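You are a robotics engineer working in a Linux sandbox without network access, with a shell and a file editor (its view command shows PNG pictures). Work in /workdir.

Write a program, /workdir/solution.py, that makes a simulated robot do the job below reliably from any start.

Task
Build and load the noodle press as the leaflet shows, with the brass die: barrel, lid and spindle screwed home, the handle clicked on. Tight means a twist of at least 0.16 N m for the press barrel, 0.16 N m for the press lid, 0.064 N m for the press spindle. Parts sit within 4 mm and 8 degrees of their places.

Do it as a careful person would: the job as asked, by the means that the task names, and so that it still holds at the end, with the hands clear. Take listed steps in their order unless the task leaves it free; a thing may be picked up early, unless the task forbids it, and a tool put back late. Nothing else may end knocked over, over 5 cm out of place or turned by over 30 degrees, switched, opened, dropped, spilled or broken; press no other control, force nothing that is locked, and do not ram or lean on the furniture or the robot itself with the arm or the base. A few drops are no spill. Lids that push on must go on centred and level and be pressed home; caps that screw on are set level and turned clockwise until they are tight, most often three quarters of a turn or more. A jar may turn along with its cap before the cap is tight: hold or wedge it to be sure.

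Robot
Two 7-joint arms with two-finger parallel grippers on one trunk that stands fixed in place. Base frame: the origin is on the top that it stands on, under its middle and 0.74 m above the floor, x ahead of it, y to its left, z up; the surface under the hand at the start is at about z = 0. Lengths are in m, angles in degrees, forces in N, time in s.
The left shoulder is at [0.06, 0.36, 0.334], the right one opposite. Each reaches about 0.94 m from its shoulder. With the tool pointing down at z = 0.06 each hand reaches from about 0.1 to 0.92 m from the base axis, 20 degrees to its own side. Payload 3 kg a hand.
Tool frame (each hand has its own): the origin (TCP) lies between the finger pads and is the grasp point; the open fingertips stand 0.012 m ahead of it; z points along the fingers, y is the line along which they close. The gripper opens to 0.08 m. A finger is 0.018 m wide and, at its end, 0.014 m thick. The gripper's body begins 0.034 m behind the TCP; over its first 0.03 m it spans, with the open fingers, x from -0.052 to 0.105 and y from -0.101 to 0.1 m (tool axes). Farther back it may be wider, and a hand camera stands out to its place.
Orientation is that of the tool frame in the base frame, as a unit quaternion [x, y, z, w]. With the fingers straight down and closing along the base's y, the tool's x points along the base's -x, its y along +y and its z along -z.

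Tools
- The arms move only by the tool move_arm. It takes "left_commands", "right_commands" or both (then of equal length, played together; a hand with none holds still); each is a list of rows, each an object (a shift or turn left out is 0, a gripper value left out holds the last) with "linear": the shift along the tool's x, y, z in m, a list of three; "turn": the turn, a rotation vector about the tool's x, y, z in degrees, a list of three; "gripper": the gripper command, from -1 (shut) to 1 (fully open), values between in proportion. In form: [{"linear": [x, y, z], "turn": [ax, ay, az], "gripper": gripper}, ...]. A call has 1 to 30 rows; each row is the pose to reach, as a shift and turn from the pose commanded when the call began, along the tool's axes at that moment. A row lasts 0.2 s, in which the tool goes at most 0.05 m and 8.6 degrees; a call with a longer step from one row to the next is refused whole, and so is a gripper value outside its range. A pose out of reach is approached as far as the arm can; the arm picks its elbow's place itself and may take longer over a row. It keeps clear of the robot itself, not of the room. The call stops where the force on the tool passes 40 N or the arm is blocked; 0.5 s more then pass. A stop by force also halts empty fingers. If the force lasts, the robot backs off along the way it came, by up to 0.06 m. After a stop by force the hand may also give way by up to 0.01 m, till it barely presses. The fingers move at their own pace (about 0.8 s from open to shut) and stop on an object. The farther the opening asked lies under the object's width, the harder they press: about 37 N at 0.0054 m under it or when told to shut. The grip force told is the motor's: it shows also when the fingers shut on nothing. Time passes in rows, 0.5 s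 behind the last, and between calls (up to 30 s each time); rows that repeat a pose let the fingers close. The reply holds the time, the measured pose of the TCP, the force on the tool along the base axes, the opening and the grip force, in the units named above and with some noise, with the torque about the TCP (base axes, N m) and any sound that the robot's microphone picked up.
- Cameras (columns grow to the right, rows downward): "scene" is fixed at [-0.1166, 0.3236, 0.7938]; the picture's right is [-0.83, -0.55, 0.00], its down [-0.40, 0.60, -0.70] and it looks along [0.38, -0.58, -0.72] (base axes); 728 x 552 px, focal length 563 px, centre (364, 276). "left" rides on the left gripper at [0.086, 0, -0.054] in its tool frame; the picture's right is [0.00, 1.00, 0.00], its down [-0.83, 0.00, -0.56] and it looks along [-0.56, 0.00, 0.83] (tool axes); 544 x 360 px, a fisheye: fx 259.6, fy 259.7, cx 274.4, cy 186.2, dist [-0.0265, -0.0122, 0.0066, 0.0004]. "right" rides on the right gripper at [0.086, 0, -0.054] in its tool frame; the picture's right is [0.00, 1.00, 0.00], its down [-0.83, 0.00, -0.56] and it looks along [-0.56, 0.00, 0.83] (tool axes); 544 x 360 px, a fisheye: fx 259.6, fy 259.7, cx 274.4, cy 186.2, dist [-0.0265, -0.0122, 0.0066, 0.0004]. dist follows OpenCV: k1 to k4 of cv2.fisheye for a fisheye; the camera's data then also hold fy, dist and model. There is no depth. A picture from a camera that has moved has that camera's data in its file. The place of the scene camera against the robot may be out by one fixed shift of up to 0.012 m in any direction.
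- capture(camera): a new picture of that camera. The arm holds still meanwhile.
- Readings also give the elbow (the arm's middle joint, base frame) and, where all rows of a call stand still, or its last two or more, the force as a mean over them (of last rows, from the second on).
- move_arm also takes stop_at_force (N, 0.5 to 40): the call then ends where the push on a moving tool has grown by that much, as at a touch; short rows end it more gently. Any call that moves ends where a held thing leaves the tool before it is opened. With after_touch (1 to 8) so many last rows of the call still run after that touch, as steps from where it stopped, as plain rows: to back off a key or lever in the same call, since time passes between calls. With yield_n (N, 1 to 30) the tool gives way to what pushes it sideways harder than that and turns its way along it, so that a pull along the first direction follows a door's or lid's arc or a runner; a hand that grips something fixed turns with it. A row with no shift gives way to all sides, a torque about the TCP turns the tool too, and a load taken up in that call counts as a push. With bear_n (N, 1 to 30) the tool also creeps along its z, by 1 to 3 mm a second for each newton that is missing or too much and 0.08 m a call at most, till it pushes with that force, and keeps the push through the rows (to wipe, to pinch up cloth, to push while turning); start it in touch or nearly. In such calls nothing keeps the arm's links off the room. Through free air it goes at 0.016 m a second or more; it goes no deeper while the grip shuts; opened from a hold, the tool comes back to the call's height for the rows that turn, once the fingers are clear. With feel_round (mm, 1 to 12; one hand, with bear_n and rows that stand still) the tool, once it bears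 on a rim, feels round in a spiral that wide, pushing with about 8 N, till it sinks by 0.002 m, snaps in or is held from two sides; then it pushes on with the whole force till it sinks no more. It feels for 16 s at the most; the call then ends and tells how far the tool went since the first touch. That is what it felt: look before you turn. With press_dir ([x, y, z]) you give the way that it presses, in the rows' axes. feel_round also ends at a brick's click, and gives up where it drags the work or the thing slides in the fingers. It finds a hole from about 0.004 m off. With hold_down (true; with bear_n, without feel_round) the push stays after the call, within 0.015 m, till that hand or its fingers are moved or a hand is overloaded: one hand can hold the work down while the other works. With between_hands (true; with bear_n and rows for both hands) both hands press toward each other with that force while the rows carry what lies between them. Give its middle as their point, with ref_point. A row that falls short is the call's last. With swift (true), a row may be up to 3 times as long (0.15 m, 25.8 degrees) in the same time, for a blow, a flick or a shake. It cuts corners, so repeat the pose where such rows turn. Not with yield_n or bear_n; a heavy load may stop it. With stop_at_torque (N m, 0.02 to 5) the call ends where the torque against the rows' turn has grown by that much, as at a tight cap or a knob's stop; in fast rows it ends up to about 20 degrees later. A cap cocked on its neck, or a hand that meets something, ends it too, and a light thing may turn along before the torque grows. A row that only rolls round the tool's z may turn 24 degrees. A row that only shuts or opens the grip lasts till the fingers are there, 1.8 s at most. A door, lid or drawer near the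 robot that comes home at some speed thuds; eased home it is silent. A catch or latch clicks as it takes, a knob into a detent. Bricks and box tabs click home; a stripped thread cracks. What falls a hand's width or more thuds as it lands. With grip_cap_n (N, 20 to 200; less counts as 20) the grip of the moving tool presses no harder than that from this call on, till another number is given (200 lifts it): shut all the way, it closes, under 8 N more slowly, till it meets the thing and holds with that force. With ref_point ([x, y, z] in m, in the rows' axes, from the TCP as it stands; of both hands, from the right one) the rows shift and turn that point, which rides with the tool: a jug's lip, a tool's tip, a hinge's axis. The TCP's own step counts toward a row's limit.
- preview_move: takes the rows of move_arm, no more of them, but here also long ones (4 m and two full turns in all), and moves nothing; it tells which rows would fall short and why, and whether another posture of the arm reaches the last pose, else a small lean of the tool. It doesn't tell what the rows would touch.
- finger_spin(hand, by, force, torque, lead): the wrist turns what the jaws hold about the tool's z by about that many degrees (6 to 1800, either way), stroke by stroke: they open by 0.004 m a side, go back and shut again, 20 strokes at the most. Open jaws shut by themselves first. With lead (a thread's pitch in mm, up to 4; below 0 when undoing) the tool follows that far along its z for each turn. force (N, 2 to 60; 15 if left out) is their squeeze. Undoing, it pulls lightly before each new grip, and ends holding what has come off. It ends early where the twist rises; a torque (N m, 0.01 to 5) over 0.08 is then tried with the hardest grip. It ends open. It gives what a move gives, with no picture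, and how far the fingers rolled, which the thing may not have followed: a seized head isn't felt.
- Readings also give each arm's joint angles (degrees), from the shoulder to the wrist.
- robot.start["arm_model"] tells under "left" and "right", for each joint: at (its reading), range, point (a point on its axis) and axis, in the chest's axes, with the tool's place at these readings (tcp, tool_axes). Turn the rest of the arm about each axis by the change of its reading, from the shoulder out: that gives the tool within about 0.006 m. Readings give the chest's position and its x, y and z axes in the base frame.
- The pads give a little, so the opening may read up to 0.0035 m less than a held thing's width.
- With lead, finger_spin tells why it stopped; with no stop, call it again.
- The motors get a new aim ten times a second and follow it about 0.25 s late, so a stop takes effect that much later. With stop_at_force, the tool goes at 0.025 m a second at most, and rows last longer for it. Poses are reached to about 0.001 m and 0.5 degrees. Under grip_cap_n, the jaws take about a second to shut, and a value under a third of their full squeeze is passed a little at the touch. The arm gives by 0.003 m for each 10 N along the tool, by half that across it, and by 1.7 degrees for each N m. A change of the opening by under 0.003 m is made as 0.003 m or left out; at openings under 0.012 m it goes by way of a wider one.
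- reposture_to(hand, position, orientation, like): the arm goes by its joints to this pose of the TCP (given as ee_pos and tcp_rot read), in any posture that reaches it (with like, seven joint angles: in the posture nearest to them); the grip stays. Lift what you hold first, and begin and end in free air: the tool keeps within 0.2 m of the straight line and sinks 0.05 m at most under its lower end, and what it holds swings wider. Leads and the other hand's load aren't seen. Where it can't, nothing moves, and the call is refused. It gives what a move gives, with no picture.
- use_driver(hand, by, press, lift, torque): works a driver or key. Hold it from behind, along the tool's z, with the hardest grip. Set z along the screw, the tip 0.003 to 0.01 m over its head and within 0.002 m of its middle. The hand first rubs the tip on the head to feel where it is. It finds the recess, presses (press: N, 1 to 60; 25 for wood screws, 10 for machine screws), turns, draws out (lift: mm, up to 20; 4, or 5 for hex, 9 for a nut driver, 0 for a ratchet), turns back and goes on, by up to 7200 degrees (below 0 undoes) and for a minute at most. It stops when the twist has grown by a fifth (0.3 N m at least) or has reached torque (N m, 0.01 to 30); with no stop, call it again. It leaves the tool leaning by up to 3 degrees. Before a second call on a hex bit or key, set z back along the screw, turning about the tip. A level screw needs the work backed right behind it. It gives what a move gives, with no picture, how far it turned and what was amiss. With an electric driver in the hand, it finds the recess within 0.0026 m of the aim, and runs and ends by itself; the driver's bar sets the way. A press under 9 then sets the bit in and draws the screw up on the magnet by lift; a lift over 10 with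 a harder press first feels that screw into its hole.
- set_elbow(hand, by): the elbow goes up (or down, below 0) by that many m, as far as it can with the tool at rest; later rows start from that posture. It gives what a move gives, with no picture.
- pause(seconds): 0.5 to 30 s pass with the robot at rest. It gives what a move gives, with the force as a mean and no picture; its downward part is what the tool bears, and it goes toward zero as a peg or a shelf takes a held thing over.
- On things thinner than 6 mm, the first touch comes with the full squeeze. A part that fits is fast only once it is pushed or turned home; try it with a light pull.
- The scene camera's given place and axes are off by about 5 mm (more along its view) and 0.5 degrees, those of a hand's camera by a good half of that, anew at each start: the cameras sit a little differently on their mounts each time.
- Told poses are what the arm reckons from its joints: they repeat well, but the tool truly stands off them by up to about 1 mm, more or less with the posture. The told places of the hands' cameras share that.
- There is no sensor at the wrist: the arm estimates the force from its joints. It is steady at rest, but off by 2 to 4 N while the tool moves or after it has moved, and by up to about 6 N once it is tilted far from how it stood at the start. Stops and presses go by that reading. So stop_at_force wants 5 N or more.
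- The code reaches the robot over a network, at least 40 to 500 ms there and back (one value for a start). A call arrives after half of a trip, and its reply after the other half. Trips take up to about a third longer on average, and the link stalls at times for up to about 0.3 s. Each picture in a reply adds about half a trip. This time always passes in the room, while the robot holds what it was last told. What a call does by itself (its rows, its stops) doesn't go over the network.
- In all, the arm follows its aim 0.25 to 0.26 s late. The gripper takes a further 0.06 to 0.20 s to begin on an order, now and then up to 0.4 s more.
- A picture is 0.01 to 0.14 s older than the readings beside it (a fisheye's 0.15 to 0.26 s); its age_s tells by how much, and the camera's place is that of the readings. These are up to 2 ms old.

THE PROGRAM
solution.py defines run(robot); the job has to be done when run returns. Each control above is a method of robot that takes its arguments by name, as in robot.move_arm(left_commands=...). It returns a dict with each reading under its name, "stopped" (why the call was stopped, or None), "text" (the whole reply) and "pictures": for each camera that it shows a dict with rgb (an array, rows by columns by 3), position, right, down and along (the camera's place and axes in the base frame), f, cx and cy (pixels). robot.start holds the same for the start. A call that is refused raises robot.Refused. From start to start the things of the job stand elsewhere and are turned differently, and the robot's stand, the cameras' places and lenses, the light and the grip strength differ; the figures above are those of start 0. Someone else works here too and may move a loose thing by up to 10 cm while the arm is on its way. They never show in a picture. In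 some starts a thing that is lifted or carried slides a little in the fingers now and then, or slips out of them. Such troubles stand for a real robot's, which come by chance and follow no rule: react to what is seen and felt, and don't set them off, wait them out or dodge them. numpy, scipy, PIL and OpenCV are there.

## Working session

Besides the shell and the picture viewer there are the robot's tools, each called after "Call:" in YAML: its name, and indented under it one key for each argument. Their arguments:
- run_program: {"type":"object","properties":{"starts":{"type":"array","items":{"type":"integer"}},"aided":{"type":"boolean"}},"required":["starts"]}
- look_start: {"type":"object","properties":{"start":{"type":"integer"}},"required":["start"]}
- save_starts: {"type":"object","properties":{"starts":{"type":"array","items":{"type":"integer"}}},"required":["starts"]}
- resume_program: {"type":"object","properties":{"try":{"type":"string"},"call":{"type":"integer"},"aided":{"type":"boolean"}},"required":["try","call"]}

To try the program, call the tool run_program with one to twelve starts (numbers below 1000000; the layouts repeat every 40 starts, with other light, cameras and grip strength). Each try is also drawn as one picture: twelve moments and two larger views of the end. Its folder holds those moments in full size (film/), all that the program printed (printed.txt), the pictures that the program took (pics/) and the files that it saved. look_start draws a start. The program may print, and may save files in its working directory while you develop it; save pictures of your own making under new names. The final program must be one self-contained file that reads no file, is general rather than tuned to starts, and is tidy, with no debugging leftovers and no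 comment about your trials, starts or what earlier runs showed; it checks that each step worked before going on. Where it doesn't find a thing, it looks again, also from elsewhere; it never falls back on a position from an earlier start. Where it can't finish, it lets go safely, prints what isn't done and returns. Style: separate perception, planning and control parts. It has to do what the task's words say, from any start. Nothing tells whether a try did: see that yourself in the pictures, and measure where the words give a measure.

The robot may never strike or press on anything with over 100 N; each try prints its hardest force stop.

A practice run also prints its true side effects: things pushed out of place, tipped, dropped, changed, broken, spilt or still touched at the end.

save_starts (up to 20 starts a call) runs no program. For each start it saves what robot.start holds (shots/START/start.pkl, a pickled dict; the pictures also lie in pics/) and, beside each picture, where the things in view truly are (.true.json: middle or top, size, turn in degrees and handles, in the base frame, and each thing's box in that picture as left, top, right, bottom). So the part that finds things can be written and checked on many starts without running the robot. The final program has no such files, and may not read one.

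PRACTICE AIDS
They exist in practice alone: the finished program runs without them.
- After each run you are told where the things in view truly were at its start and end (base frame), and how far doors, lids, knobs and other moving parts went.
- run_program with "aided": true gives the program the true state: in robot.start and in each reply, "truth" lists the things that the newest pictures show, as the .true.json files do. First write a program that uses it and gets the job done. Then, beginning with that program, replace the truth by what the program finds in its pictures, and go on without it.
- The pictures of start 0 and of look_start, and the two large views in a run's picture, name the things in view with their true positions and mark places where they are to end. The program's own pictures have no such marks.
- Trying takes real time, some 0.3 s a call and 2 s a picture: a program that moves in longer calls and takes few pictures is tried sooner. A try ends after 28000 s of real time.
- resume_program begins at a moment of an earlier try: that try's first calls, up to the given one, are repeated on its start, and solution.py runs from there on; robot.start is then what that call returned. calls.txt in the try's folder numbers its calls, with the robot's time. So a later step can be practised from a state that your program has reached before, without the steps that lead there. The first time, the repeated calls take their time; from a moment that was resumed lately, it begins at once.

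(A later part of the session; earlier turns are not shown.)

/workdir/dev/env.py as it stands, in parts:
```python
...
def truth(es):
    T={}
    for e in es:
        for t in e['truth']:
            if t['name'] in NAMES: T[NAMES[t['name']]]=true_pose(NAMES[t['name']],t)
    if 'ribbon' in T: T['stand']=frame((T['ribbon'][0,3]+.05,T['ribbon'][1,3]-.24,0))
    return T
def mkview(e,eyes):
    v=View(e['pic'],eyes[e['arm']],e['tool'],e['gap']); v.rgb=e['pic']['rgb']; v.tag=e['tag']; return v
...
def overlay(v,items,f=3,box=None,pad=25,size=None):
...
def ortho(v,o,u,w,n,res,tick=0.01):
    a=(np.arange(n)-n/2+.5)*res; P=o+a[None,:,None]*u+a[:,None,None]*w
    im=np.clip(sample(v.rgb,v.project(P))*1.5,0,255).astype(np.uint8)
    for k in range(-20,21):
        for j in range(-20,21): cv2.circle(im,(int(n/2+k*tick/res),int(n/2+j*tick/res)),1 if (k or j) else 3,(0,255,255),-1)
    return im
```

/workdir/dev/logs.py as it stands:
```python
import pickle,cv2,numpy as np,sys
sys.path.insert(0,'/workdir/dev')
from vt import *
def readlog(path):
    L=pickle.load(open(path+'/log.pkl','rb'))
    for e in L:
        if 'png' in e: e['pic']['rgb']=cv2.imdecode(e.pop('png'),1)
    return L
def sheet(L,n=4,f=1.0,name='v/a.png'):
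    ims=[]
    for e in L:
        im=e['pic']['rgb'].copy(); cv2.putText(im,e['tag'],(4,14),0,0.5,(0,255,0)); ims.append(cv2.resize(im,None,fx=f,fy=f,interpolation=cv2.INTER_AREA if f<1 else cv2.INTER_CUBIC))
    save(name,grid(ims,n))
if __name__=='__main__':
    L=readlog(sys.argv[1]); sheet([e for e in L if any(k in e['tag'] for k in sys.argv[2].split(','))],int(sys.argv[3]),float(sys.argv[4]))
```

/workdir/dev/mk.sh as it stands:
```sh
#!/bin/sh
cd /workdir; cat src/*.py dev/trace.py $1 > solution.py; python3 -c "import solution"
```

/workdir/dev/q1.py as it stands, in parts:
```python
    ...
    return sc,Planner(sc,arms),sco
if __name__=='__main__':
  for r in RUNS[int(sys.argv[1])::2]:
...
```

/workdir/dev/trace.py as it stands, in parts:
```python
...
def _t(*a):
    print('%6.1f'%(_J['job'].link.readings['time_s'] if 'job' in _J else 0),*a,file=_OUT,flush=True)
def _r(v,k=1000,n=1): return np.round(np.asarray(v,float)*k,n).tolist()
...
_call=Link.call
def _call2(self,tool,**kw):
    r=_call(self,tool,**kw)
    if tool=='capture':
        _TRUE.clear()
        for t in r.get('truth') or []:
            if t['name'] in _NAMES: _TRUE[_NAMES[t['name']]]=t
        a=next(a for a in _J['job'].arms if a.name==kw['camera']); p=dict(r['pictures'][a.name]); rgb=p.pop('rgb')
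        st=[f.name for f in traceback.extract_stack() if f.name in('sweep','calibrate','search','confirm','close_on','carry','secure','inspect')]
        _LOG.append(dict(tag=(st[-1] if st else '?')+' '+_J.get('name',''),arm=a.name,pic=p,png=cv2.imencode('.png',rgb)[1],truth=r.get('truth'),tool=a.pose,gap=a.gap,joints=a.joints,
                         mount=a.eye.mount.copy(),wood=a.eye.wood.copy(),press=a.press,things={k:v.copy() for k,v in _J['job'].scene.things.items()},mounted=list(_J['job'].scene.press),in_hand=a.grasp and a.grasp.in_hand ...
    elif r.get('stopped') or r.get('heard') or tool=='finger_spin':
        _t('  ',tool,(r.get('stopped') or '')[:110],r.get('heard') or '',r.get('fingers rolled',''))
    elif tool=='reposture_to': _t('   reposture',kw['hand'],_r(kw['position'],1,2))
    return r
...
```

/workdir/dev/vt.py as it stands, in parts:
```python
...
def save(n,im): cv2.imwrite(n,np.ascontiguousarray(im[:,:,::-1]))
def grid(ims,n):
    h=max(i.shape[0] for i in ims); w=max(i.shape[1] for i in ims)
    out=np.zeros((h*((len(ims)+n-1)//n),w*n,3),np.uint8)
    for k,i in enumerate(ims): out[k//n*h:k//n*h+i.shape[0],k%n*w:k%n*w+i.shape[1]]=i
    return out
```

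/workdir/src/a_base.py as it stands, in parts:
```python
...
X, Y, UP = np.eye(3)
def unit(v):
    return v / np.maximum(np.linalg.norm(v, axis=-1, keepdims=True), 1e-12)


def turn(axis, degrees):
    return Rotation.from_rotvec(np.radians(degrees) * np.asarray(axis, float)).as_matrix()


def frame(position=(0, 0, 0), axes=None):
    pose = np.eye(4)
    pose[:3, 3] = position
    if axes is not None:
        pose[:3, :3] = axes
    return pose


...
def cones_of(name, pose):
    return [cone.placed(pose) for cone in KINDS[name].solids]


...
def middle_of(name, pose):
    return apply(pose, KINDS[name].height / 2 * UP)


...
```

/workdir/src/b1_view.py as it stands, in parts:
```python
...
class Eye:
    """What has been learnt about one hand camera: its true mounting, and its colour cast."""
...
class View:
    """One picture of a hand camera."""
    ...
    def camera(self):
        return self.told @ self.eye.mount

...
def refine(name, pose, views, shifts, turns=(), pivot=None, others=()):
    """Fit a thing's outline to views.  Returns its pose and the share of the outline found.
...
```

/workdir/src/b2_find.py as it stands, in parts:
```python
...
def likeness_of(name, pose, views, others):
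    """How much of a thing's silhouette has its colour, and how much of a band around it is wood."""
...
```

```bash
cd /workdir; cat runs/028_start0/trace.txt | cut -c1-200
```

```text
  12.6    reposture right [-0.05, -0.93, 0.36]
  18.5    reposture left [0.35, -0.04, 0.36]
  34.7    reposture left [0.35, 0.5, 0.36]
  46.5    reposture left [-0.05, 0.93, 0.36]
  50.0    reposture right [0.42, -0.44, 0.36]
  56.6    reposture right [0.35, 0.04, 0.36]
  63.0    reposture right [0.35, -0.14, 0.36]
  74.7    reposture right [0.35, -0.5, 0.36]
  93.1    reposture right [0.31, -0.17, 0.25]
 108.8    reposture right [0.34, -0.18, 0.25]
 121.8  press right [309.6, -160.0, -0.3] [-2.1, 3.1, -0.2]
 133.4    reposture right [-0.05, -0.93, 0.36]
 136.9    reposture left [0.42, 0.44, 0.36]
 140.5    reposture left [0.31, -0.16, 0.13]
 159.5    reposture left [0.31, -0.16, 0.13]
 166.4  press left [309.2, -159.9, -0.1] [0.4, 1.6, 4.1]
 166.4 FIT die
 166.4  plan die right press lean 15->15 open 0.062 cost 2.0 cpu 0.4
 175.3    reposture left [0.42, 0.44, 0.36]
 180.5    reposture left [-0.05, 0.93, 0.36]
 184.0    reposture right [0.42, -0.44, 0.36]
 191.3    reposture right [0.13, 0.05, 0.08]
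 192.9  see 18 die 0.46 True err [-0.8, 0.8, 0.0] tilt 0/0
 202.5  gripped 19 0.64 moved [-0.2, 0.0, -0.1] 0.0 deg err [0.2, 0.1, 0.0] tilt 0/0 gap 0.0427 
 210.1  carried 20 0.60 moved [-0.6, -0.0, 0.2] 0.1 deg err [0.4, 1.5, -0.6] tilt 0/0 gap 0.0427 (before err [0.4, 1.0, -0.3] tilt 0/0)
 216.9    move_arm stopped in row 13 (right hand): the force on the tool changed by as much as was asked; the commanded pose now   
 216.9   feel True to 0.0842 at [309.9, -159.6, 87.2] part z 0.0670 [1.1, -0.7, 1.0]
 220.0  on_press 21 0.68 moved [0.5, -0.0, -1.8] 0.0 deg err [-0.4, -0.0, 1.8] tilt 0/0 gap 0.0556 
 220.0 FIT barrel
 220.0  plan barrel right press lean 15->78 open 0.069 cost 1.8 cpu 0.4
 225.1  see 22 barrel 0.08 True err [-1.0, 0.7, 0.7] tilt 93/93
 236.0  gripped 23 0.25 moved [-1.0, 0.0, -0.3] 0.0 deg err [0.0, 1.7, 0.7] tilt 93/93 gap 0.0500 
 246.9  carried 24 0.40 moved [0.8, 0.0, -0.5] 0.6 deg err [0.2, 0.4, -0.4] tilt 1/1 gap 0.0500 (before err [-0.0, 0.3, 0.3] tilt 0/1)
 253.0    move_arm stopped in row 9 (right hand): the force on the tool changed by as much as was asked; the commanded pose now l  
 253.0   feel True to 0.1229 at [310.6, -159.6, 126.9] part z 0.0690 [2.2, 0.7, -5.0]
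 263.6    reposture right [0.42, -0.44, 0.36]
 269.4    reposture right [-0.05, -0.93, 0.36]
 272.8    reposture left [0.42, 0.44, 0.36]
 280.5    reposture left [0.31, -0.16, 0.19]
 340.5    finger_spin the twist at the wrist rose to the torque asked for  721.0
 340.5   spin left (721.0, True) [310.7, -159.3, 136.9]
 342.4  on_press 25 0.40 moved [0.0, -0.0, -1.1] 0.0 deg err [-0.8, 0.1, 1.1] tilt 0/0 gap 0.0645 
 342.4 FIT dough
 342.4  plan dough left press lean 0->0 open 0.058 cost 1.5 cpu 0.4
 348.1    reposture left [0.38, 0.07, 0.16]
 349.8  see 26 dough 0.07 False err [-1.4, 1.3, -4.0] tilt 0/0
 354.6    reposture left [0.39, 0.08, 0.24]
 362.8  see 28 saucer 0.39 True err [-1.4, 0.2, -0.5] tilt 0/0
 362.8  see 28 dough 0.21 True err [-1.6, 0.0, 0.0] tilt 0/0
 362.8  plan dough left press lean 0->0 open 0.058 cost 1.5 cpu 0.4
 369.8  see 29 dough 0.10 False err [-1.2, 0.4, 0.0] tilt 0/0
 381.0  see 31 saucer 0.37 True err [-1.4, 0.1, -0.5] tilt 0/0
 381.0  see 31 dough 0.23 True err [-1.6, -0.0, 0.0] tilt 0/0
 381.0  plan dough left press lean 0->0 open 0.058 cost 1.5 cpu 0.4
 388.0  see 32 dough 0.11 True err [-1.3, 0.3, 0.0] tilt 0/0
 404.8    move_arm stopped in row 1 (left hand): the held thing left the tool; the commanded pose is now the measured one  
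 408.2    move_arm stopped in row 1 (left hand): the held thing left the tool; the commanded pose is now the measured one  
 409.5   soft 0.0332 4.4
 409.5  gripped 33 0.20 moved [-1.1, 0.0, 0.0] 0.0 deg err [0.5, -0.8, 0.0] tilt 0/0 gap 0.0332 
 417.1  carried 34 0.14 moved [-6.1, 0.0, 2.0] 1.7 deg err [-0.4, -4.5, -1.9] tilt 2/1 gap 0.0332 (before err [1.0, 0.5, 0.1] tilt 1/1)
 432.2   feel False to 0.1694 at [309.3, -159.8, 169.5] part z 0.1111 [-0.9, -0.7, -1.4]
 435.5  on_press 35 0.00 moved [0.0, 0.0, 0.0] 0.0 deg err [-0.8, 2.1, 0.0] tilt 0/0 gap 0.0524 
 435.5 FIT piston
 435.5  plan piston left press lean 0->0 open 0.062 cost 1.5 cpu 0.4
 440.7    reposture left [0.14, -0.11, 0.2]
 442.7  see 36 piston 0.43 True err [-0.9, -0.6, 0.0] tilt 0/0
 454.1  gripped 37 0.28 moved [-0.1, 0.0, 0.0] 0.0 deg err [1.0, -0.7, 0.0] tilt 0/0 gap 0.0427 
 461.4    reposture left [0.31, -0.16, 0.2]
 463.1  carried 38 0.46 moved [4.3, 0.0, -3.3] 5.3 deg err [1.9, 3.0, 2.7] tilt 5/0 gap 0.0427 (before err [1.1, -0.1, -0.6] tilt 0/0)
 471.0   feel False to 0.1688 at [309.6, -159.9, 169.6] part z 0.1428 [4.5, -2.1, 1.0]
 474.5  on_press 39 0.63 moved [-0.0, -0.0, 0.6] 0.0 deg err [-0.8, 0.1, -0.6] tilt 0/0 gap 0.0556 
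 474.5 FIT lid
 474.5  plan lid left press lean 15->15 open 0.076 cost 2.1 cpu 0.2
 483.1  see 40 lid 0.11 True err [-0.1, 0.1, -0.5] tilt 0/0
 495.6  gripped 41 0.39 moved [-0.6, 0.0, 0.2] 0.0 deg err [0.3, -0.3, -0.5] tilt 0/0 gap 0.0578 
 499.8    move_arm stopped in row 5 (left hand): the held thing left the tool; the commanded pose is now the measured one  
 499.8 RECOVER lid <run_path>.Trouble: the lid slipped out of the fingers [0.224, -0.33, 0.197]
 509.2    reposture left [0.25, -0.26, 0.42]
 518.8  see 43 lid 0.29 True err [0.6, -0.6, -1.0] tilt 90/90
 518.8 RECOVER lid <run_path>.Trouble: the lid can't be taken where it lies [0.268, -0.326, 0.236]
 546.5    reposture left [-0.05, 0.93, 0.36]
 546.5 END
```

```bash
cd /workdir; cat > dev/show.py <<'E'
"""show.py run idx,idx,.. [cols] [scale] [crop]  : logged pictures"""
from env import *
def lview(e):
    eye=Eye(); eye.mount=e['mount']; eye.wood=e['wood']; v=View(e['pic'],eye,e['tool'],e['gap']); v.rgb=e['pic']['rgb']; v.tag=e['tag']; return v
def rdir(x): return x if os.path.isdir(x) else glob.glob('runs/'+x.replace(':','_start'))[0]
if __name__=='__main__':
    L=readlog(rdir(sys.argv[1])); f=float(sys.argv[4]) if len(sys.argv)>4 else 1; ims=[]
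    for i in map(int,sys.argv[2].split(',')):
        im=L[i]['pic']['rgb'].copy()
        if len(sys.argv)>5: x0,x1,y0,y1=map(int,sys.argv[5].split(',')); im=im[y0:y1,x0:x1]
        im=cv2.resize(im,None,fx=f,fy=f,interpolation=cv2.INTER_CUBIC); cv2.putText(im,'%d %s'%(i,L[i]['tag']),(4,14),0,0.5,(0,255,0)); ims.append(im)
    save('v/a.png',grid(ims,int(sys.argv[3]) if len(sys.argv)>3 else 3))
E
python3 dev/show.py 028:0 20,21,24,25,32,33,34,35,38,39,41,43 4 1.15 130,420,0,290
```

```text
(no output)
```

View /workdir/v/a.png

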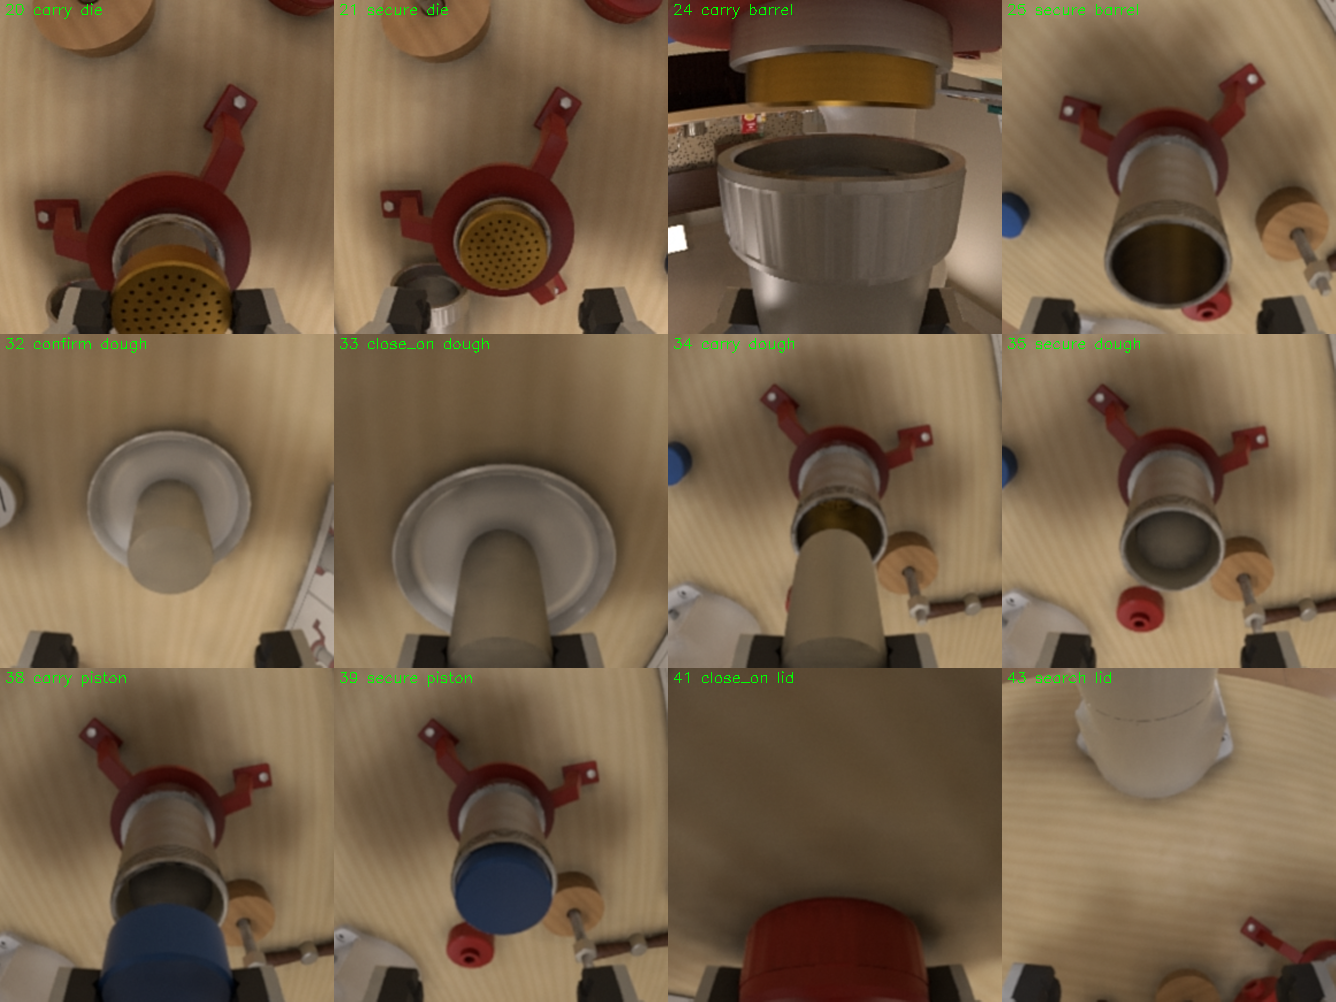

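```bash
cd /workdir; cat > dev/q2.py <<'E'
from show import *
L=readlog(rdir(sys.argv[1])); ims=[]
for i in map(int,sys.argv[2].split(',')):
    e=L[i]; v=lview(e); n=e['tag'].split()[-1]; T=truth([e])
    ims.append(overlay(v,[(n,T[n])],f=2)[200:720,300:800])
save('v/a.png',grid(ims,3))
E
python3 dev/q2.py 028:0 33,34,37,38,23,41
```

```text
(no output)
```

View /workdir/v/a.png

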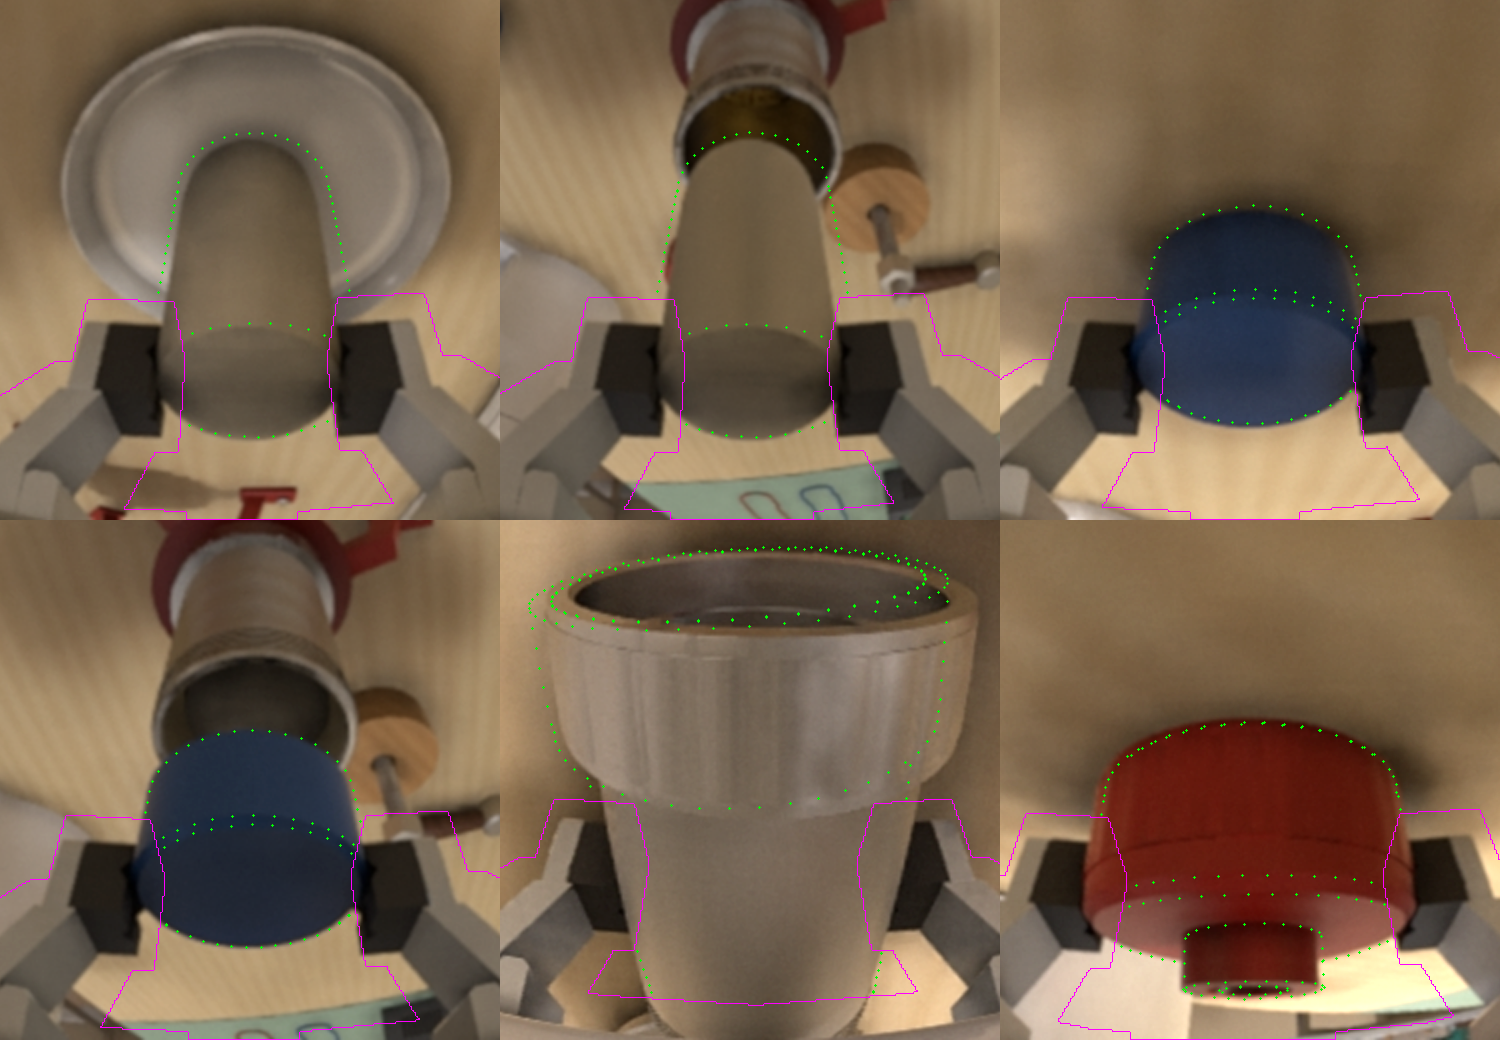

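```bash
cd /workdir; python3 - <<'E'
s=open('dev/trace.py').read()
s=s.replace('''    elif tool=='reposture_to': _t('   reposture',kw['hand'],_r(kw['position'],1,2))''','''    elif tool=='reposture_to': _t('   reposture',kw['hand'],_r(kw['position'],1,2),'from',_r(q0,1,0),'to',_r(kw['like'],1,0),'got',_r(r[kw['hand']+'_joint angles'],1,0),'%.1fs'%(r['time_s']-t0)) if abs(kw['position'][1])<.9 and abs(q0[2]+90)+abs(q0[1]+30)>3 else None
    elif tool=='preview_move' and 'fall short' in r['text']: _t('   preview',r['text'][:330].replace('\\n',' '))''')
s=s.replace('''    r=_call(self,tool,**kw)
''','''    q0=self.readings.get(kw.get('hand','')+'_joint angles'); t0=self.readings['time_s']
    try: r=_call(self,tool,**kw)
    except Trouble as e:
        _t('   REFUSED',str(e)[:150],_r(q0 or [],1,0),_r(kw.get('like',[]),1,0),_r(kw.get('position',[]),1,2)); raise
''')
open('dev/trace.py','w').write(s)
E
dev/mk.sh
```

```text
(no output)
```

Call:
run_program:
  starts: [1,4]
  aided: true

```text
start 1: the program ran to its end; ended at 2274 s after 1451 calls; force stops 0; side effects: none; picture: runs/029_start1/film.png
truly, at the start (base frame, m): brass vermicelli die middle [0.235, -0.04, 0.007], turned 38.0 degrees; rice dough roll middle [0.373, 0.428, 0.034], turned 103.0 degrees; press piston middle [0.448, -0.112, 0.012], turned -172.0 degrees; press barrel middle [0.345, 0.285, 0.027], turned -50.0 degrees; press lid middle [0.471, 0.045, 0.019], turned 99.0 degrees; press spindle middle [0.347, 0.014, 0.056], turned -95.0 degrees; press handle middle [0.265, -0.148, 0.012], turned 149.0 degrees; leaflet middle [0.641, 0.077, 0.133], turned -92.0 degrees; dough saucer middle [0.373, 0.428, 0.007], turned 103.0 degrees; spindle block middle [0.347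, 0.014, 0.015], turned 85.0 degrees
truly, at the end (base frame, m): brass vermicelli die middle [0.31, 0.14, 0.074], turned 68.0 degrees; rice dough roll middle [0.373, 0.428, 0.034], turned 103.0 degrees; press piston middle [0.448, -0.112, 0.012], turned -172.0 degrees; press barrel middle [0.345, 0.285, 0.027], turned -50.0 degrees; press lid middle [0.471, 0.045, 0.019], turned 99.0 degrees; press spindle middle [0.347, 0.014, 0.056], turned -95.0 degrees; press handle middle [0.265, -0.148, 0.012], turned 149.0 degrees
Trying again, as the barrel keeps turning up elsewhere.
Trying again, as the barrel keeps turning up elsewhere.
Trying again, as the barrel keeps turning up elsewhere.
Trying again, as the barrel keeps turning up elsewhere.
Trying again, as the barrel keeps turning up elsewhere.
Trying again, as the barrel keeps turning up elsewhere.
Stopped, as the barrel could not be fitted.
Not fitted: barrel, dough, piston, lid, spindle, handle.

start 4: the program ran to its end; ended at 965 s after 451 calls; force stops 0; side effects: none; picture: runs/029_start4/film.png
truly, at the start (base frame, m): brass vermicelli die middle [0.483, 0.097, 0.007], turned 103.0 degrees; rice dough roll middle [0.374, 0.306, 0.034], turned 68.0 degrees; press piston middle [0.301, -0.27, 0.012], turned -105.0 degrees; press barrel middle [0.432, -0.093, 0.027], turned 10.0 degrees; press lid middle [0.186, -0.018, 0.019], turned 55.0 degrees; press spindle middle [0.282, -0.142, 0.056], turned -105.0 degrees; press handle middle [0.385, -0.406, 0.012], turned -62.0 degrees; leaflet middle [0.646, -0.098, 0.133], turned -92.0 degrees; dough saucer middle [0.374, 0.306, 0.007], turned 68.0 degrees; spindle block middle [0.282, -0.142, 0.015], turned 75.0 degrees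; steel ribbon die middle [0.26, 0.23, 0.007], turned -90.0 degrees
truly, at the end (base frame, m): press barrel middle [0.31, -0.01, 0.108], turned -45.0 degrees; press lid middle [0.31, -0.01, 0.162], turned 127.0 degrees; press spindle middle [0.31, -0.01, 0.217], turned 14.0 degrees; press handle middle [0.31, -0.01, 0.264], turned -90.0 degrees
Trying again, as the die slipped out of the fingers.
Trying again, as the piston slipped out of the fingers.
Trying again, as the right arm did not get through: the arm fell short.
The press is built and loaded.
```

```bash
cd /workdir; cut -c1-260 runs/029_start4/trace.txt | sed 's/stopped in row/row/; s/the force on the tool changed by as much as was asked.*/FORCE/; s/the commanded pose is now the measured one//; s/\.0,/,/g; s/\.0\]/]/g'; echo ======; cut -c1-200 runs/029_start1/trace.txt | grep -v 'preview\|reposture' | sed -n 10,26p
```

```text
  18.3    reposture left [0.35, -0.04, 0.36] from [37, 1, 22, 111, -11, 86, -29] to [58, 1, -0, 112, -11, 86, -29] got [37, 1, 22, 112, -11, 86, -29] 1.5s
  33.8    reposture left [0.35, 0.5, 0.36] from [10, -51, -21, 157, -38, 74, -83] to [-16, -48, 0, 158, -22, 65, -97] got [-14, -48, -1, 158, -23, 66, -96] 1.6s
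  55.1    reposture right [0.35, 0.04, 0.36] from [24, 0, 34, 112, -11, 86, -29] to [58, 1, -0, 112, -11, 86, -29] got [24, 0, 34, 112, -11, 86, -29] 1.9s
  61.3    reposture right [0.35, -0.14, 0.36] from [20, -27, 22, 139, -7, 80, -49] to [45, -25, -0, 138, -15, 82, -41] got [45, -25, -0, 138, -15, 82, -41] 1.6s
  72.5    reposture right [0.35, -0.5, 0.36] from [22, -55, -29, 155, -45, 82, -76] to [-16, -48, 0, 158, -22, 65, -97] got [-14, -48, -1, 158, -23, 66, -96] 2.0s
  89.7    reposture right [0.31, -0.01, 0.13] from [-0, 4, 54, 150, -7, 28, 60] to [55, 2, 0, 150, 0, 27, 55] got [42, 2, 12, 151, -1, 27, 56] 2.5s
 113.1  press right [310.3, -10.8, 0.2] [-3.2, -2.5, 2.3]
 127.8    preview left hand would fall short: row 29 (row 29: the arm would meet the robot's body; short by 0.002 m and 72.0 degrees; another posture of the arm reaches the last pose)
 131.6    reposture left [0.31, -0.01, 0.13] from [-12, -33, -0, 147, -0, 67, -12] to [56, 5, -0, 148, -0, 28, -124] got [54, 4, 2, 148, -1, 28, -123] 3.8s
 155.0  press left [310.7, -10.7, 0] [0.5, 4.7, -3.2]
 155.0 FIT die
 155.0  plan die left press lean 0->0 open 0.062 cost 1.5 cpu 0.3
 161.3  see 18 die 0.30 True err [1, -1.4, 0] tilt 0/0
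 172.2  gripped 19 0.57 moved [-0.6, -0, 0] 0.0 deg err [1.5, -0.8, 0] tilt 0/0 gap 0.0430 
 177.1    move_arm row 10 (left hand): the held thing left the tool;  thud 
 177.1 RECOVER die <run_path>.Trouble: the die slipped out of the fingers [0.376, 0.017, 0.12]
 191.4  see 21 die 0.51 True err [0.8, -1.2, 0] tilt 0/0
 191.4  plan die right press lean 0->0 open 0.062 cost 1.8 cpu 0.2
 198.2    reposture left [0.42, 0.44, 0.36] from [18, -38, -27, 146, -17, 69, 2] to [-13, -33, -0, 147, -0, 67, -13] got [-12, -33, -1, 146, -0, 67, -12] 1.9s
 213.3    reposture right [0.41, 0.04, 0.08] from [26, 25, 21, 131, -19, 28, -13] to [49, 23, 0, 131, 0, 26, -26] got [50, 23, -1, 131, 1, 26, -27] 1.6s
 214.9  see 22 die 0.39 True err [0.6, -0.2, 0] tilt 0/0
 224.2  gripped 23 0.63 moved [-0.7, -0, 0] 0.0 deg err [0.7, 0.5, 0] tilt 0/0 gap 0.0432 
 230.7  carried 24 0.64 moved [1.4, 0, -1.3] 0.2 deg err [0.5, -0.8, 1.4] tilt 0/0 gap 0.0432 (before err [0.1, 0.6, 0.1] tilt 0/0)
 235.3    move_arm row 10 (right hand): FORCE
 235.3   feel True to 0.0819 at [309.9, -10.1, 87.3] part z 0.0694 [0.4, 4.5, -2.7]
 238.4  on_press 25 0.76 moved [-0, -0, -1.3] 0.0 deg err [0.3, -0.8, 1.3] tilt 0/0 gap 0.0560 
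 238.4 FIT barrel
 238.4  plan barrel right press lean 30->63 open 0.069 cost 2.4 cpu 0.6
 245.4  see 26 barrel 0.12 True err [1.5, -0.5, 0.7] tilt 93/93
 256.2  gripped 27 0.29 moved [0.3, 0, 0.2] 0.0 deg err [1.2, 0.2, 0.7] tilt 93/93 gap 0.0500 
 266.6  carried 28 0.53 moved [2.4, 0, -1.8] 0.8 deg err [1.6, -2.1, 0.6] tilt 1/0 gap 0.0500 (before err [0.2, -0.7, 1.9] tilt 0/0)
 274.0    move_arm row 8 (right hand): FORCE
 274.0   feel True to 0.1391 at [310.8, -10.5, 143.3] part z 0.0692 [1.2, 0.5, -6.8]
 283.3    reposture right [0.31, -0.01, 0.25] from [30, -15, 25, 147, 8, 47, -56] to [54, -14, 0, 147, -0, 47, -51] got [54, -14, 1, 147, -0, 47, -50] 1.6s
 352.5    finger_spin the twist at the wrist rose to the torque asked for  725.0
 352.5   spin right (725, True) [309.7, -9.8, 137.6]
 354.4  on_press 29 0.52 moved [-0, -0, -1.2] 0.0 deg err [0.3, -0.8, 1.2] tilt 0/0 gap 0.0650 
 354.4 FIT dough
 354.4  plan dough right press lean 0->0 open 0.058 cost 1.5 cpu 0.3
 360.1  see 30 dough 0.09 False err [-2.3, 2.2, -4] tilt 0/0
 373.5  see 32 saucer 0.53 True err [-0.1, -1.8, -0.5] tilt 0/0
 373.5  see 32 dough 0.35 True err [-0, -1.9, 0] tilt 0/0
 373.5  plan dough right press lean 0->0 open 0.058 cost 1.5 cpu 0.3
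 378.7  see 33 dough 0.14 True err [0.1, -1.4, 0] tilt 0/0
 404.6   soft 0.0335 4.4
 404.6  gripped 34 0.23 moved [-1.8, 0, 0] 0.0 deg err [0.3, 1.3, 0] tilt 0/0 gap 0.0335 
 405.8    move_arm row 1 (right hand): the held thing left the tool;   
 412.8  carried 35 0.22 moved [-9.2, 0, 2.8] 2.3 deg err [-1.4, 7.2, -2.7] tilt 2/0 gap 0.0335 (before err [0.7, -0.6, 0.1] tilt 0/0)
 425.8   feel False to 0.1695 at [310.6, -10.5, 168.6] part z 0.1101 [0.7, 1.4, -0.7]
 428.8  on_press 36 0.00 moved [0, 0, 0] 0.0 deg err [0.3, -0.8, 0] tilt 0/0 gap 0.0525 
 428.8 FIT piston
 428.8  plan piston left press lean 0->0 open 0.062 cost 1.5 cpu 0.4
 451.2    reposture left [0.3, -0.27, 0.09] from [45, 44, 28, 96, -27, 46, -35] to [69, 40, 0, 97, -0, 42, -51] got [69, 40, 0, 97, -0, 43, -51] 1.7s
 452.7  see 37 piston 0.39 True err [0.7, -0.5, 0] tilt 0/0
 462.2  gripped 38 0.52 moved [-0.1, 0, -0] 0.0 deg err [-0.2, -0.7, 0] tilt 0/0 gap 0.0425 
 464.5    move_arm row 6 (left hand): the held thing left the tool;   
 464.5 RECOVER piston <run_path>.Trouble: the piston slipped out of the fingers [0.302, -0.27, 0.067]
 479.8  see 40 piston 0.60 True err [1.4, -0.8, 0] tilt 0/0
 479.8  plan piston left press lean 0->0 open 0.062 cost 1.5 cpu 0.4
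 486.4  see 41 piston 0.35 True err [1.5, -1.3, 0] tilt 0/0
 495.9  gripped 42 0.54 moved [0, 0, 0] 0.0 deg err [1.1, -1.3, 0] tilt 0/0 gap 0.0425 
 503.5  carried 43 0.59 moved [2.2, 0, -1.4] 1.3 deg err [0.2, 0.4, 1.6] tilt 1/0 gap 0.0425 (before err [-0.3, -1.5, 0.2] tilt 0/0)
 508.1    move_arm row 10 (left hand): FORCE
 508.1   feel True to 0.1687 at [310.6, -10.8, 178.1] part z 0.1514 [-0.2, -0.2, -0.1]
 513.6    move_arm row 9 (left hand): FORCE
 513.6   feel True to 0.1687 at [312.2, -10.7, 179.9] part z 0.1532 [-0.4, 0, 1.6]
 522.5   feel False to 0.1687 at [309.5, -10.6, 169] part z 0.1423 [0.6, -1.4, 2.2]
 525.5  on_press 44 0.68 moved [-0, -0, -0.2] 0.0 deg err [0.7, -0.7, 0.2] tilt 0/0 gap 0.0565 
 525.5 FIT lid
 525.5  plan lid right press lean 0->0 open 0.076 cost 1.6 cpu 0.2
 532.3    reposture left [0.42, 0.44, 0.36] from [14, -37, -24, 146, -15, 69, 1] to [-13, -33, -0, 147, -0, 67, -13] got [-12, -33, -0, 147, -0, 67, -12] 1.7s
 547.5    reposture right [0.19, -0.02, 0.2] from [31, -25, 43, 160, 26, 42, 21] to [70, -19, 0, 161, -0, 38, 40] got [70, -19, -1, 161, -0, 37, 39] 2.2s
 549.4  see 45 lid 0.29 True err [0.6, -1, -0.5] tilt 0/0
 560.1  gripped 46 0.49 moved [-0.7, -0, -0] 0.0 deg err [0.2, 0.3, -0.5] tilt 0/0 gap 0.0580 
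 568.3    reposture right [0.31, -0.01, 0.25] from [75, -14, -21, 147, -7, 47, -44] to [54, -14, -0, 147, -0, 47, -50] got [56, -14, -2, 147, -1, 46, -50] 1.6s
 570.0  carried 47 0.61 moved [3, -0, -1.2] 0.6 deg err [0.7, -1.8, 1.2] tilt 1/0 gap 0.0580 (before err [-0, 0.9, -0] tilt 0/0)
 576.4    move_arm row 11 (right hand): FORCE
 576.4   feel True to 0.1663 at [310, -10.6, 170] part z 0.1497 [1.3, 1.5, -0.6]
 646.9    finger_spin the twist at the wrist rose to the torque asked for  730.0
 646.9   spin right (730, True) [310.2, -10.1, 163]
 648.9  on_press 48 0.61 moved [-0, 0, -0.8] 0.0 deg err [0.3, -0.8, 0.3] tilt 0/0 gap 0.0735 
 648.9 FIT spindle
 648.9  plan spindle left press lean 0->3 open 0.038 cost 1.5 cpu 0.2
 670.8    reposture left [0.28, -0.14, 0.15] from [33, 19, 33, 127, -17, 38, 12] to [66, 16, -0, 128, -0, 36, 0] got [65, 16, 1, 128, -0, 36, 0] 1.9s
 672.4  see 49 block 0.19 True err [1.2, -0.5, 0] tilt 0/0
 672.4  see 49 spindle 0.11 True err [0.6, 1.3, -0.1] tilt 3/0 yaw -14/-105.0
 672.4  plan spindle left press lean 0->3 open 0.038 cost 1.6 cpu 0.2
 678.2  see 50 block 0.21 True err [0.5, -0.5, 0] tilt 0/0
 678.2  see 50 spindle 0.13 True err [-0.3, 1.3, -0.1] tilt 3/0 yaw -19/-105.0
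 688.8  gripped 51 0.29 moved [0, -0, -0] 0.1 deg err [-0.5, 1.4, -0.1] tilt 3/0 yaw -19/-108.0 gap 0.0195 
 698.5  carried 52 0.38 moved [-6.1, -0, 3.9] 2.0 deg err [5.3, -2.5, -1] tilt 2/3 yaw 105/15.0 gap 0.0195 (before err [1, -1.5, 2.8] tilt 0/3 yaw 105/15.0)
 703.8    move_arm row 6 (left hand): FORCE
 703.8   feel True to 0.2562 at [310.1, -11, 261.5] part z 0.1813 [-1.2, -0.2, 2.4]
 710.4   orbit [310.6, -8.9, 181.3] [-2.8, 4.2, 4.7]
 712.7   feel False to 0.2675 at [310.7, -10.7, 266.5] part z 0.1863 [-1, -0.2, -1.4]
 727.5    move_arm row 3 (left hand): FORCE
 727.5   feel True to 0.2562 at [311.6, -10.4, 264.8] part z 0.1846 [-7.1, 6, 3.9]
 734.0   orbit [308.7, -7.7, 182.7] [-15.6, 9.2, 4.1]
 735.8    move_arm row 5 (left hand): FORCE
 735.8   feel True to 0.2689 at [309.5, -9.2, 262.9] part z 0.1827 [-2.2, 0.2, 0.5]
 817.5    finger_spin the twist at the wrist rose to the torque asked for  931.0
 817.5   spin left (931, True) [310.2, -9.4, 248.4]
 819.4  on_press 53 0.43 moved [-0, 0, -0.8] 0.0 deg err [0.7, -0.7, 0.8] tilt 0/0 yaw 105/14.0 gap 0.0312 
 819.4 FIT handle
 819.4  plan handle right press lean 0->0 open 0.044 cost 2.0 cpu 0.1
 840.3  see 54 handle 0.16 True err [-0.8, 0.3, -0.5] tilt 0/0 yaw 118/-62.0
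 851.0  gripped 55 0.40 moved [-0.9, -0, -0] 0.0 deg err [-1.2, 1.1, -0.5] tilt 0/0 yaw 118/-62.0 gap 0.0250 
 860.2    reposture right [0.31, -0.01, 0.3] from [31, -19, 22, 142, 8, 56, -42] to [54, -18, -0, 143, -0, 56, -36] got [56, -18, -1, 143, -1, 56, -35] 1.6s
 861.7  carried 56 0.52 moved [1.9, 0, -1.3] 0.6 deg err [0.1, -0.9, 1.7] tilt 1/0 yaw 90/-90.0 gap 0.0250 (before err [0.1, 0.9, 0.4] tilt 0/0 yaw 90/-90.0)
 869.5    move_arm row 11 (right hand): FORCE
 869.5   feel True to 0.2673 at [310.2, -10.6, 280.7] part z 0.2644 [1.4, 1.9, 0]
 875.2    move_arm row 9 (right hand): FORCE
 875.2   feel True to 0.2673 at [312.1, -10.3, 281.9] part z 0.2656 [1.3, 0.5, -0.8]
 881.9    move_arm row 7 (right hand): FORCE
 881.9   feel True to 0.2673 at [308.2, -12, 282.8] part z 0.2665 [0.1, -0.3, -0.8]
 890.3    move_arm row 22 (right hand): FORCE
 890.3   feel True to 0.2673 at [310.3, -9.7, 270.1] part z 0.2538 [0.4, 1, 0.9]
 908.9    move_arm  snap 
 908.9   feel True to 0.2560 at [310.2, -10.3, 268.7]  [-2.2, -6.7, 25.9]
 912.6   feel False to 0.2750 at [310.3, -10.6, 268.7]  [-2.5, -1.6, 14.8]
 918.1 RECOVER handle <run_path>.Trouble: the right arm did not get through: the arm fell short [0.311, -0.012, 0.307]
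 940.0    move_arm row 16 (right hand): FORCE
 940.0   feel True to 0.2560 at [310.2, -10.6, 268.8]  [0.8, 1.4, 0.6]
 943.8    move_arm row 4 (right hand): FORCE
 943.8   feel True to 0.2750 at [310.2, -10.7, 268.8]  [0.6, 1.7, -1]
 949.1  on_press 57 0.56 moved [-0, -0, -1.2] 0.0 deg err [0.3, -0.8, 1.7] tilt 0/0 yaw 90/-90.0 gap 0.0420 
 959.6    reposture right [0.42, -0.44, 0.36] from [10, -35, -20, 147, -12, 67, -2] to [-13, -33, 0, 147, -0, 67, -13] got [-12, -33, -1, 147, -0, 67, -12] 1.6s
 964.7 END
======
 208.0  on_press 21 0.76 moved [-0.0, -0.0, -0.7] 0.0 deg err [-0.3, -0.3, 0.7] tilt 0/0 gap 0.0562 
 208.0 FIT barrel
 208.0  plan barrel right press lean 15->78 open 0.069 cost 2.8 cpu 0.4
 214.0  see 22 barrel 0.05 False err [-0.9, 0.2, 0.7] tilt 93/93
 226.9  see 24 barrel 0.05 False err [0.8, -0.7, 0.7] tilt 93/93
 285.6  see 32 barrel 0.07 True err [0.3, -0.9, 0.7] tilt 93/93
 285.6  plan barrel right press lean 15->78 open 0.069 cost 2.8 cpu 0.4
 309.9  see 33 barrel 0.05 False err [-0.6, 0.5, 0.7] tilt 93/93
 322.8  see 35 barrel 0.06 False err [0.8, -0.7, 0.7] tilt 93/93
 381.6  see 43 barrel 0.08 True err [0.4, -0.8, 0.7] tilt 93/93
 381.6  plan barrel right press lean 15->78 open 0.069 cost 2.7 cpu 0.4
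 405.8  see 44 barrel 0.06 False err [-0.6, -0.1, 0.7] tilt 93/93
 418.8  see 46 barrel 0.06 False err [0.7, -0.5, 0.7] tilt 93/93
 477.6  see 54 barrel 0.08 True err [0.2, -0.8, 0.7] tilt 93/93
 477.6  plan barrel right press lean 15->78 open 0.069 cost 2.8 cpu 0.4
 501.8  see 55 barrel 0.05 False err [-0.5, 0.2, 0.7] tilt 93/93
 514.8  see 57 barrel 0.06 False err [0.8, -0.7, 0.7] tilt 93/93
```

```bash
cd /workdir; cat > dev/q3.py <<'E'
from show import *
ims=[]
for r,i,n in [('029:1',22,'barrel'),('029:1',23,'barrel'),('029:4',26,'barrel'),('029:4',33,'dough'),('029:4',50,'spindle'),('029:4',52,'spindle'),('028:0',40,'lid'),('029:4',18,'die')]:
    e=readlog(rdir(r))[i]; v=lview(e); T=truth([e]); p=T[n]
    if n=='spindle': p=p@frame(axes=turn(UP,30))
    oth=[c for k,q in e['things'].items() if k!=n for c in cones_of(k,q)]
    print(n,np.round(likeness_of(n,p,[v],oth),2),round(refine(n,p,[v],[.003*X,.003*Y])[1],2))
    ims.append(overlay(v,[(n,p)],f=2,size=380))
save('v/a.png',grid(ims,4))
E
python3 dev/q3.py
```

```text
barrel [0.59 0.75] 0.28
barrel [0.58 0.68] 0.35
barrel [0.77 0.81] 0.4
dough [0.55 1.  ] 0.49
spindle [0.59 0.99] 0.36
spindle [0.69 0.61] 0.37
lid [0.68 0.73] 0.58
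die [0.93 0.78] 0.74
```

View /workdir/v/a.png

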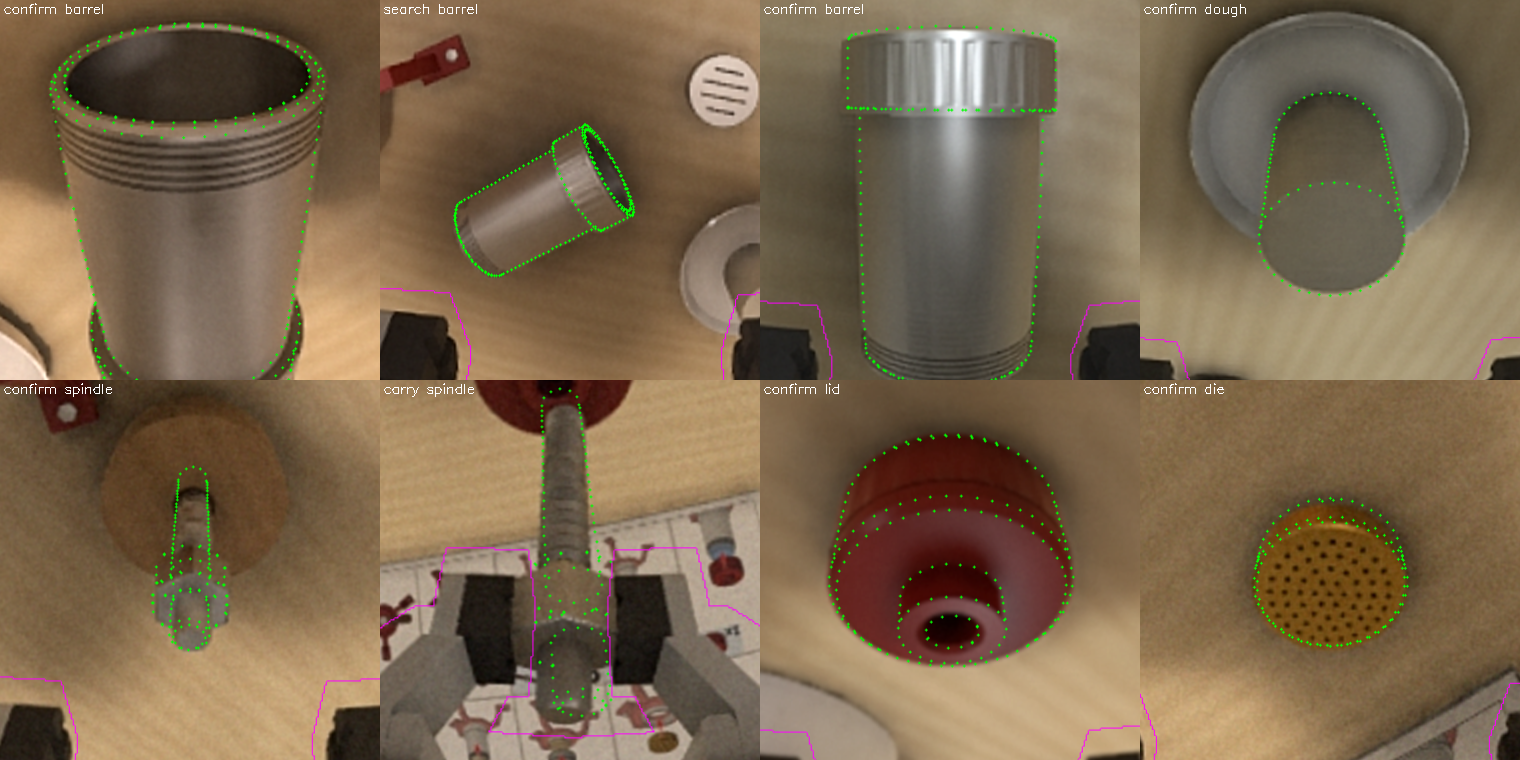

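```bash
cd /workdir; python3 - <<'E'
import sys; sys.path.insert(0,'dev')
from q1 import *
ims=[]
for r in ('runs/027_start19','runs/027_start7','runs/027_start3'):
    L=readlog(r); eyes={a:Eye() for a in('left','right')}; T=truth(L[:8]); m=middle_of('barrel',T['barrel'])
    vs=[mkview(e,eyes) for e in L[:8]]; v=max(vs,key=lambda v:unit(v.camera[:3,3]-m)[2])
    ims.append(ortho(v,m,-Y,-X,440,0.0008,0.05))
save('v/a.png',grid(ims,3))
E
```

```text
(no output)
```

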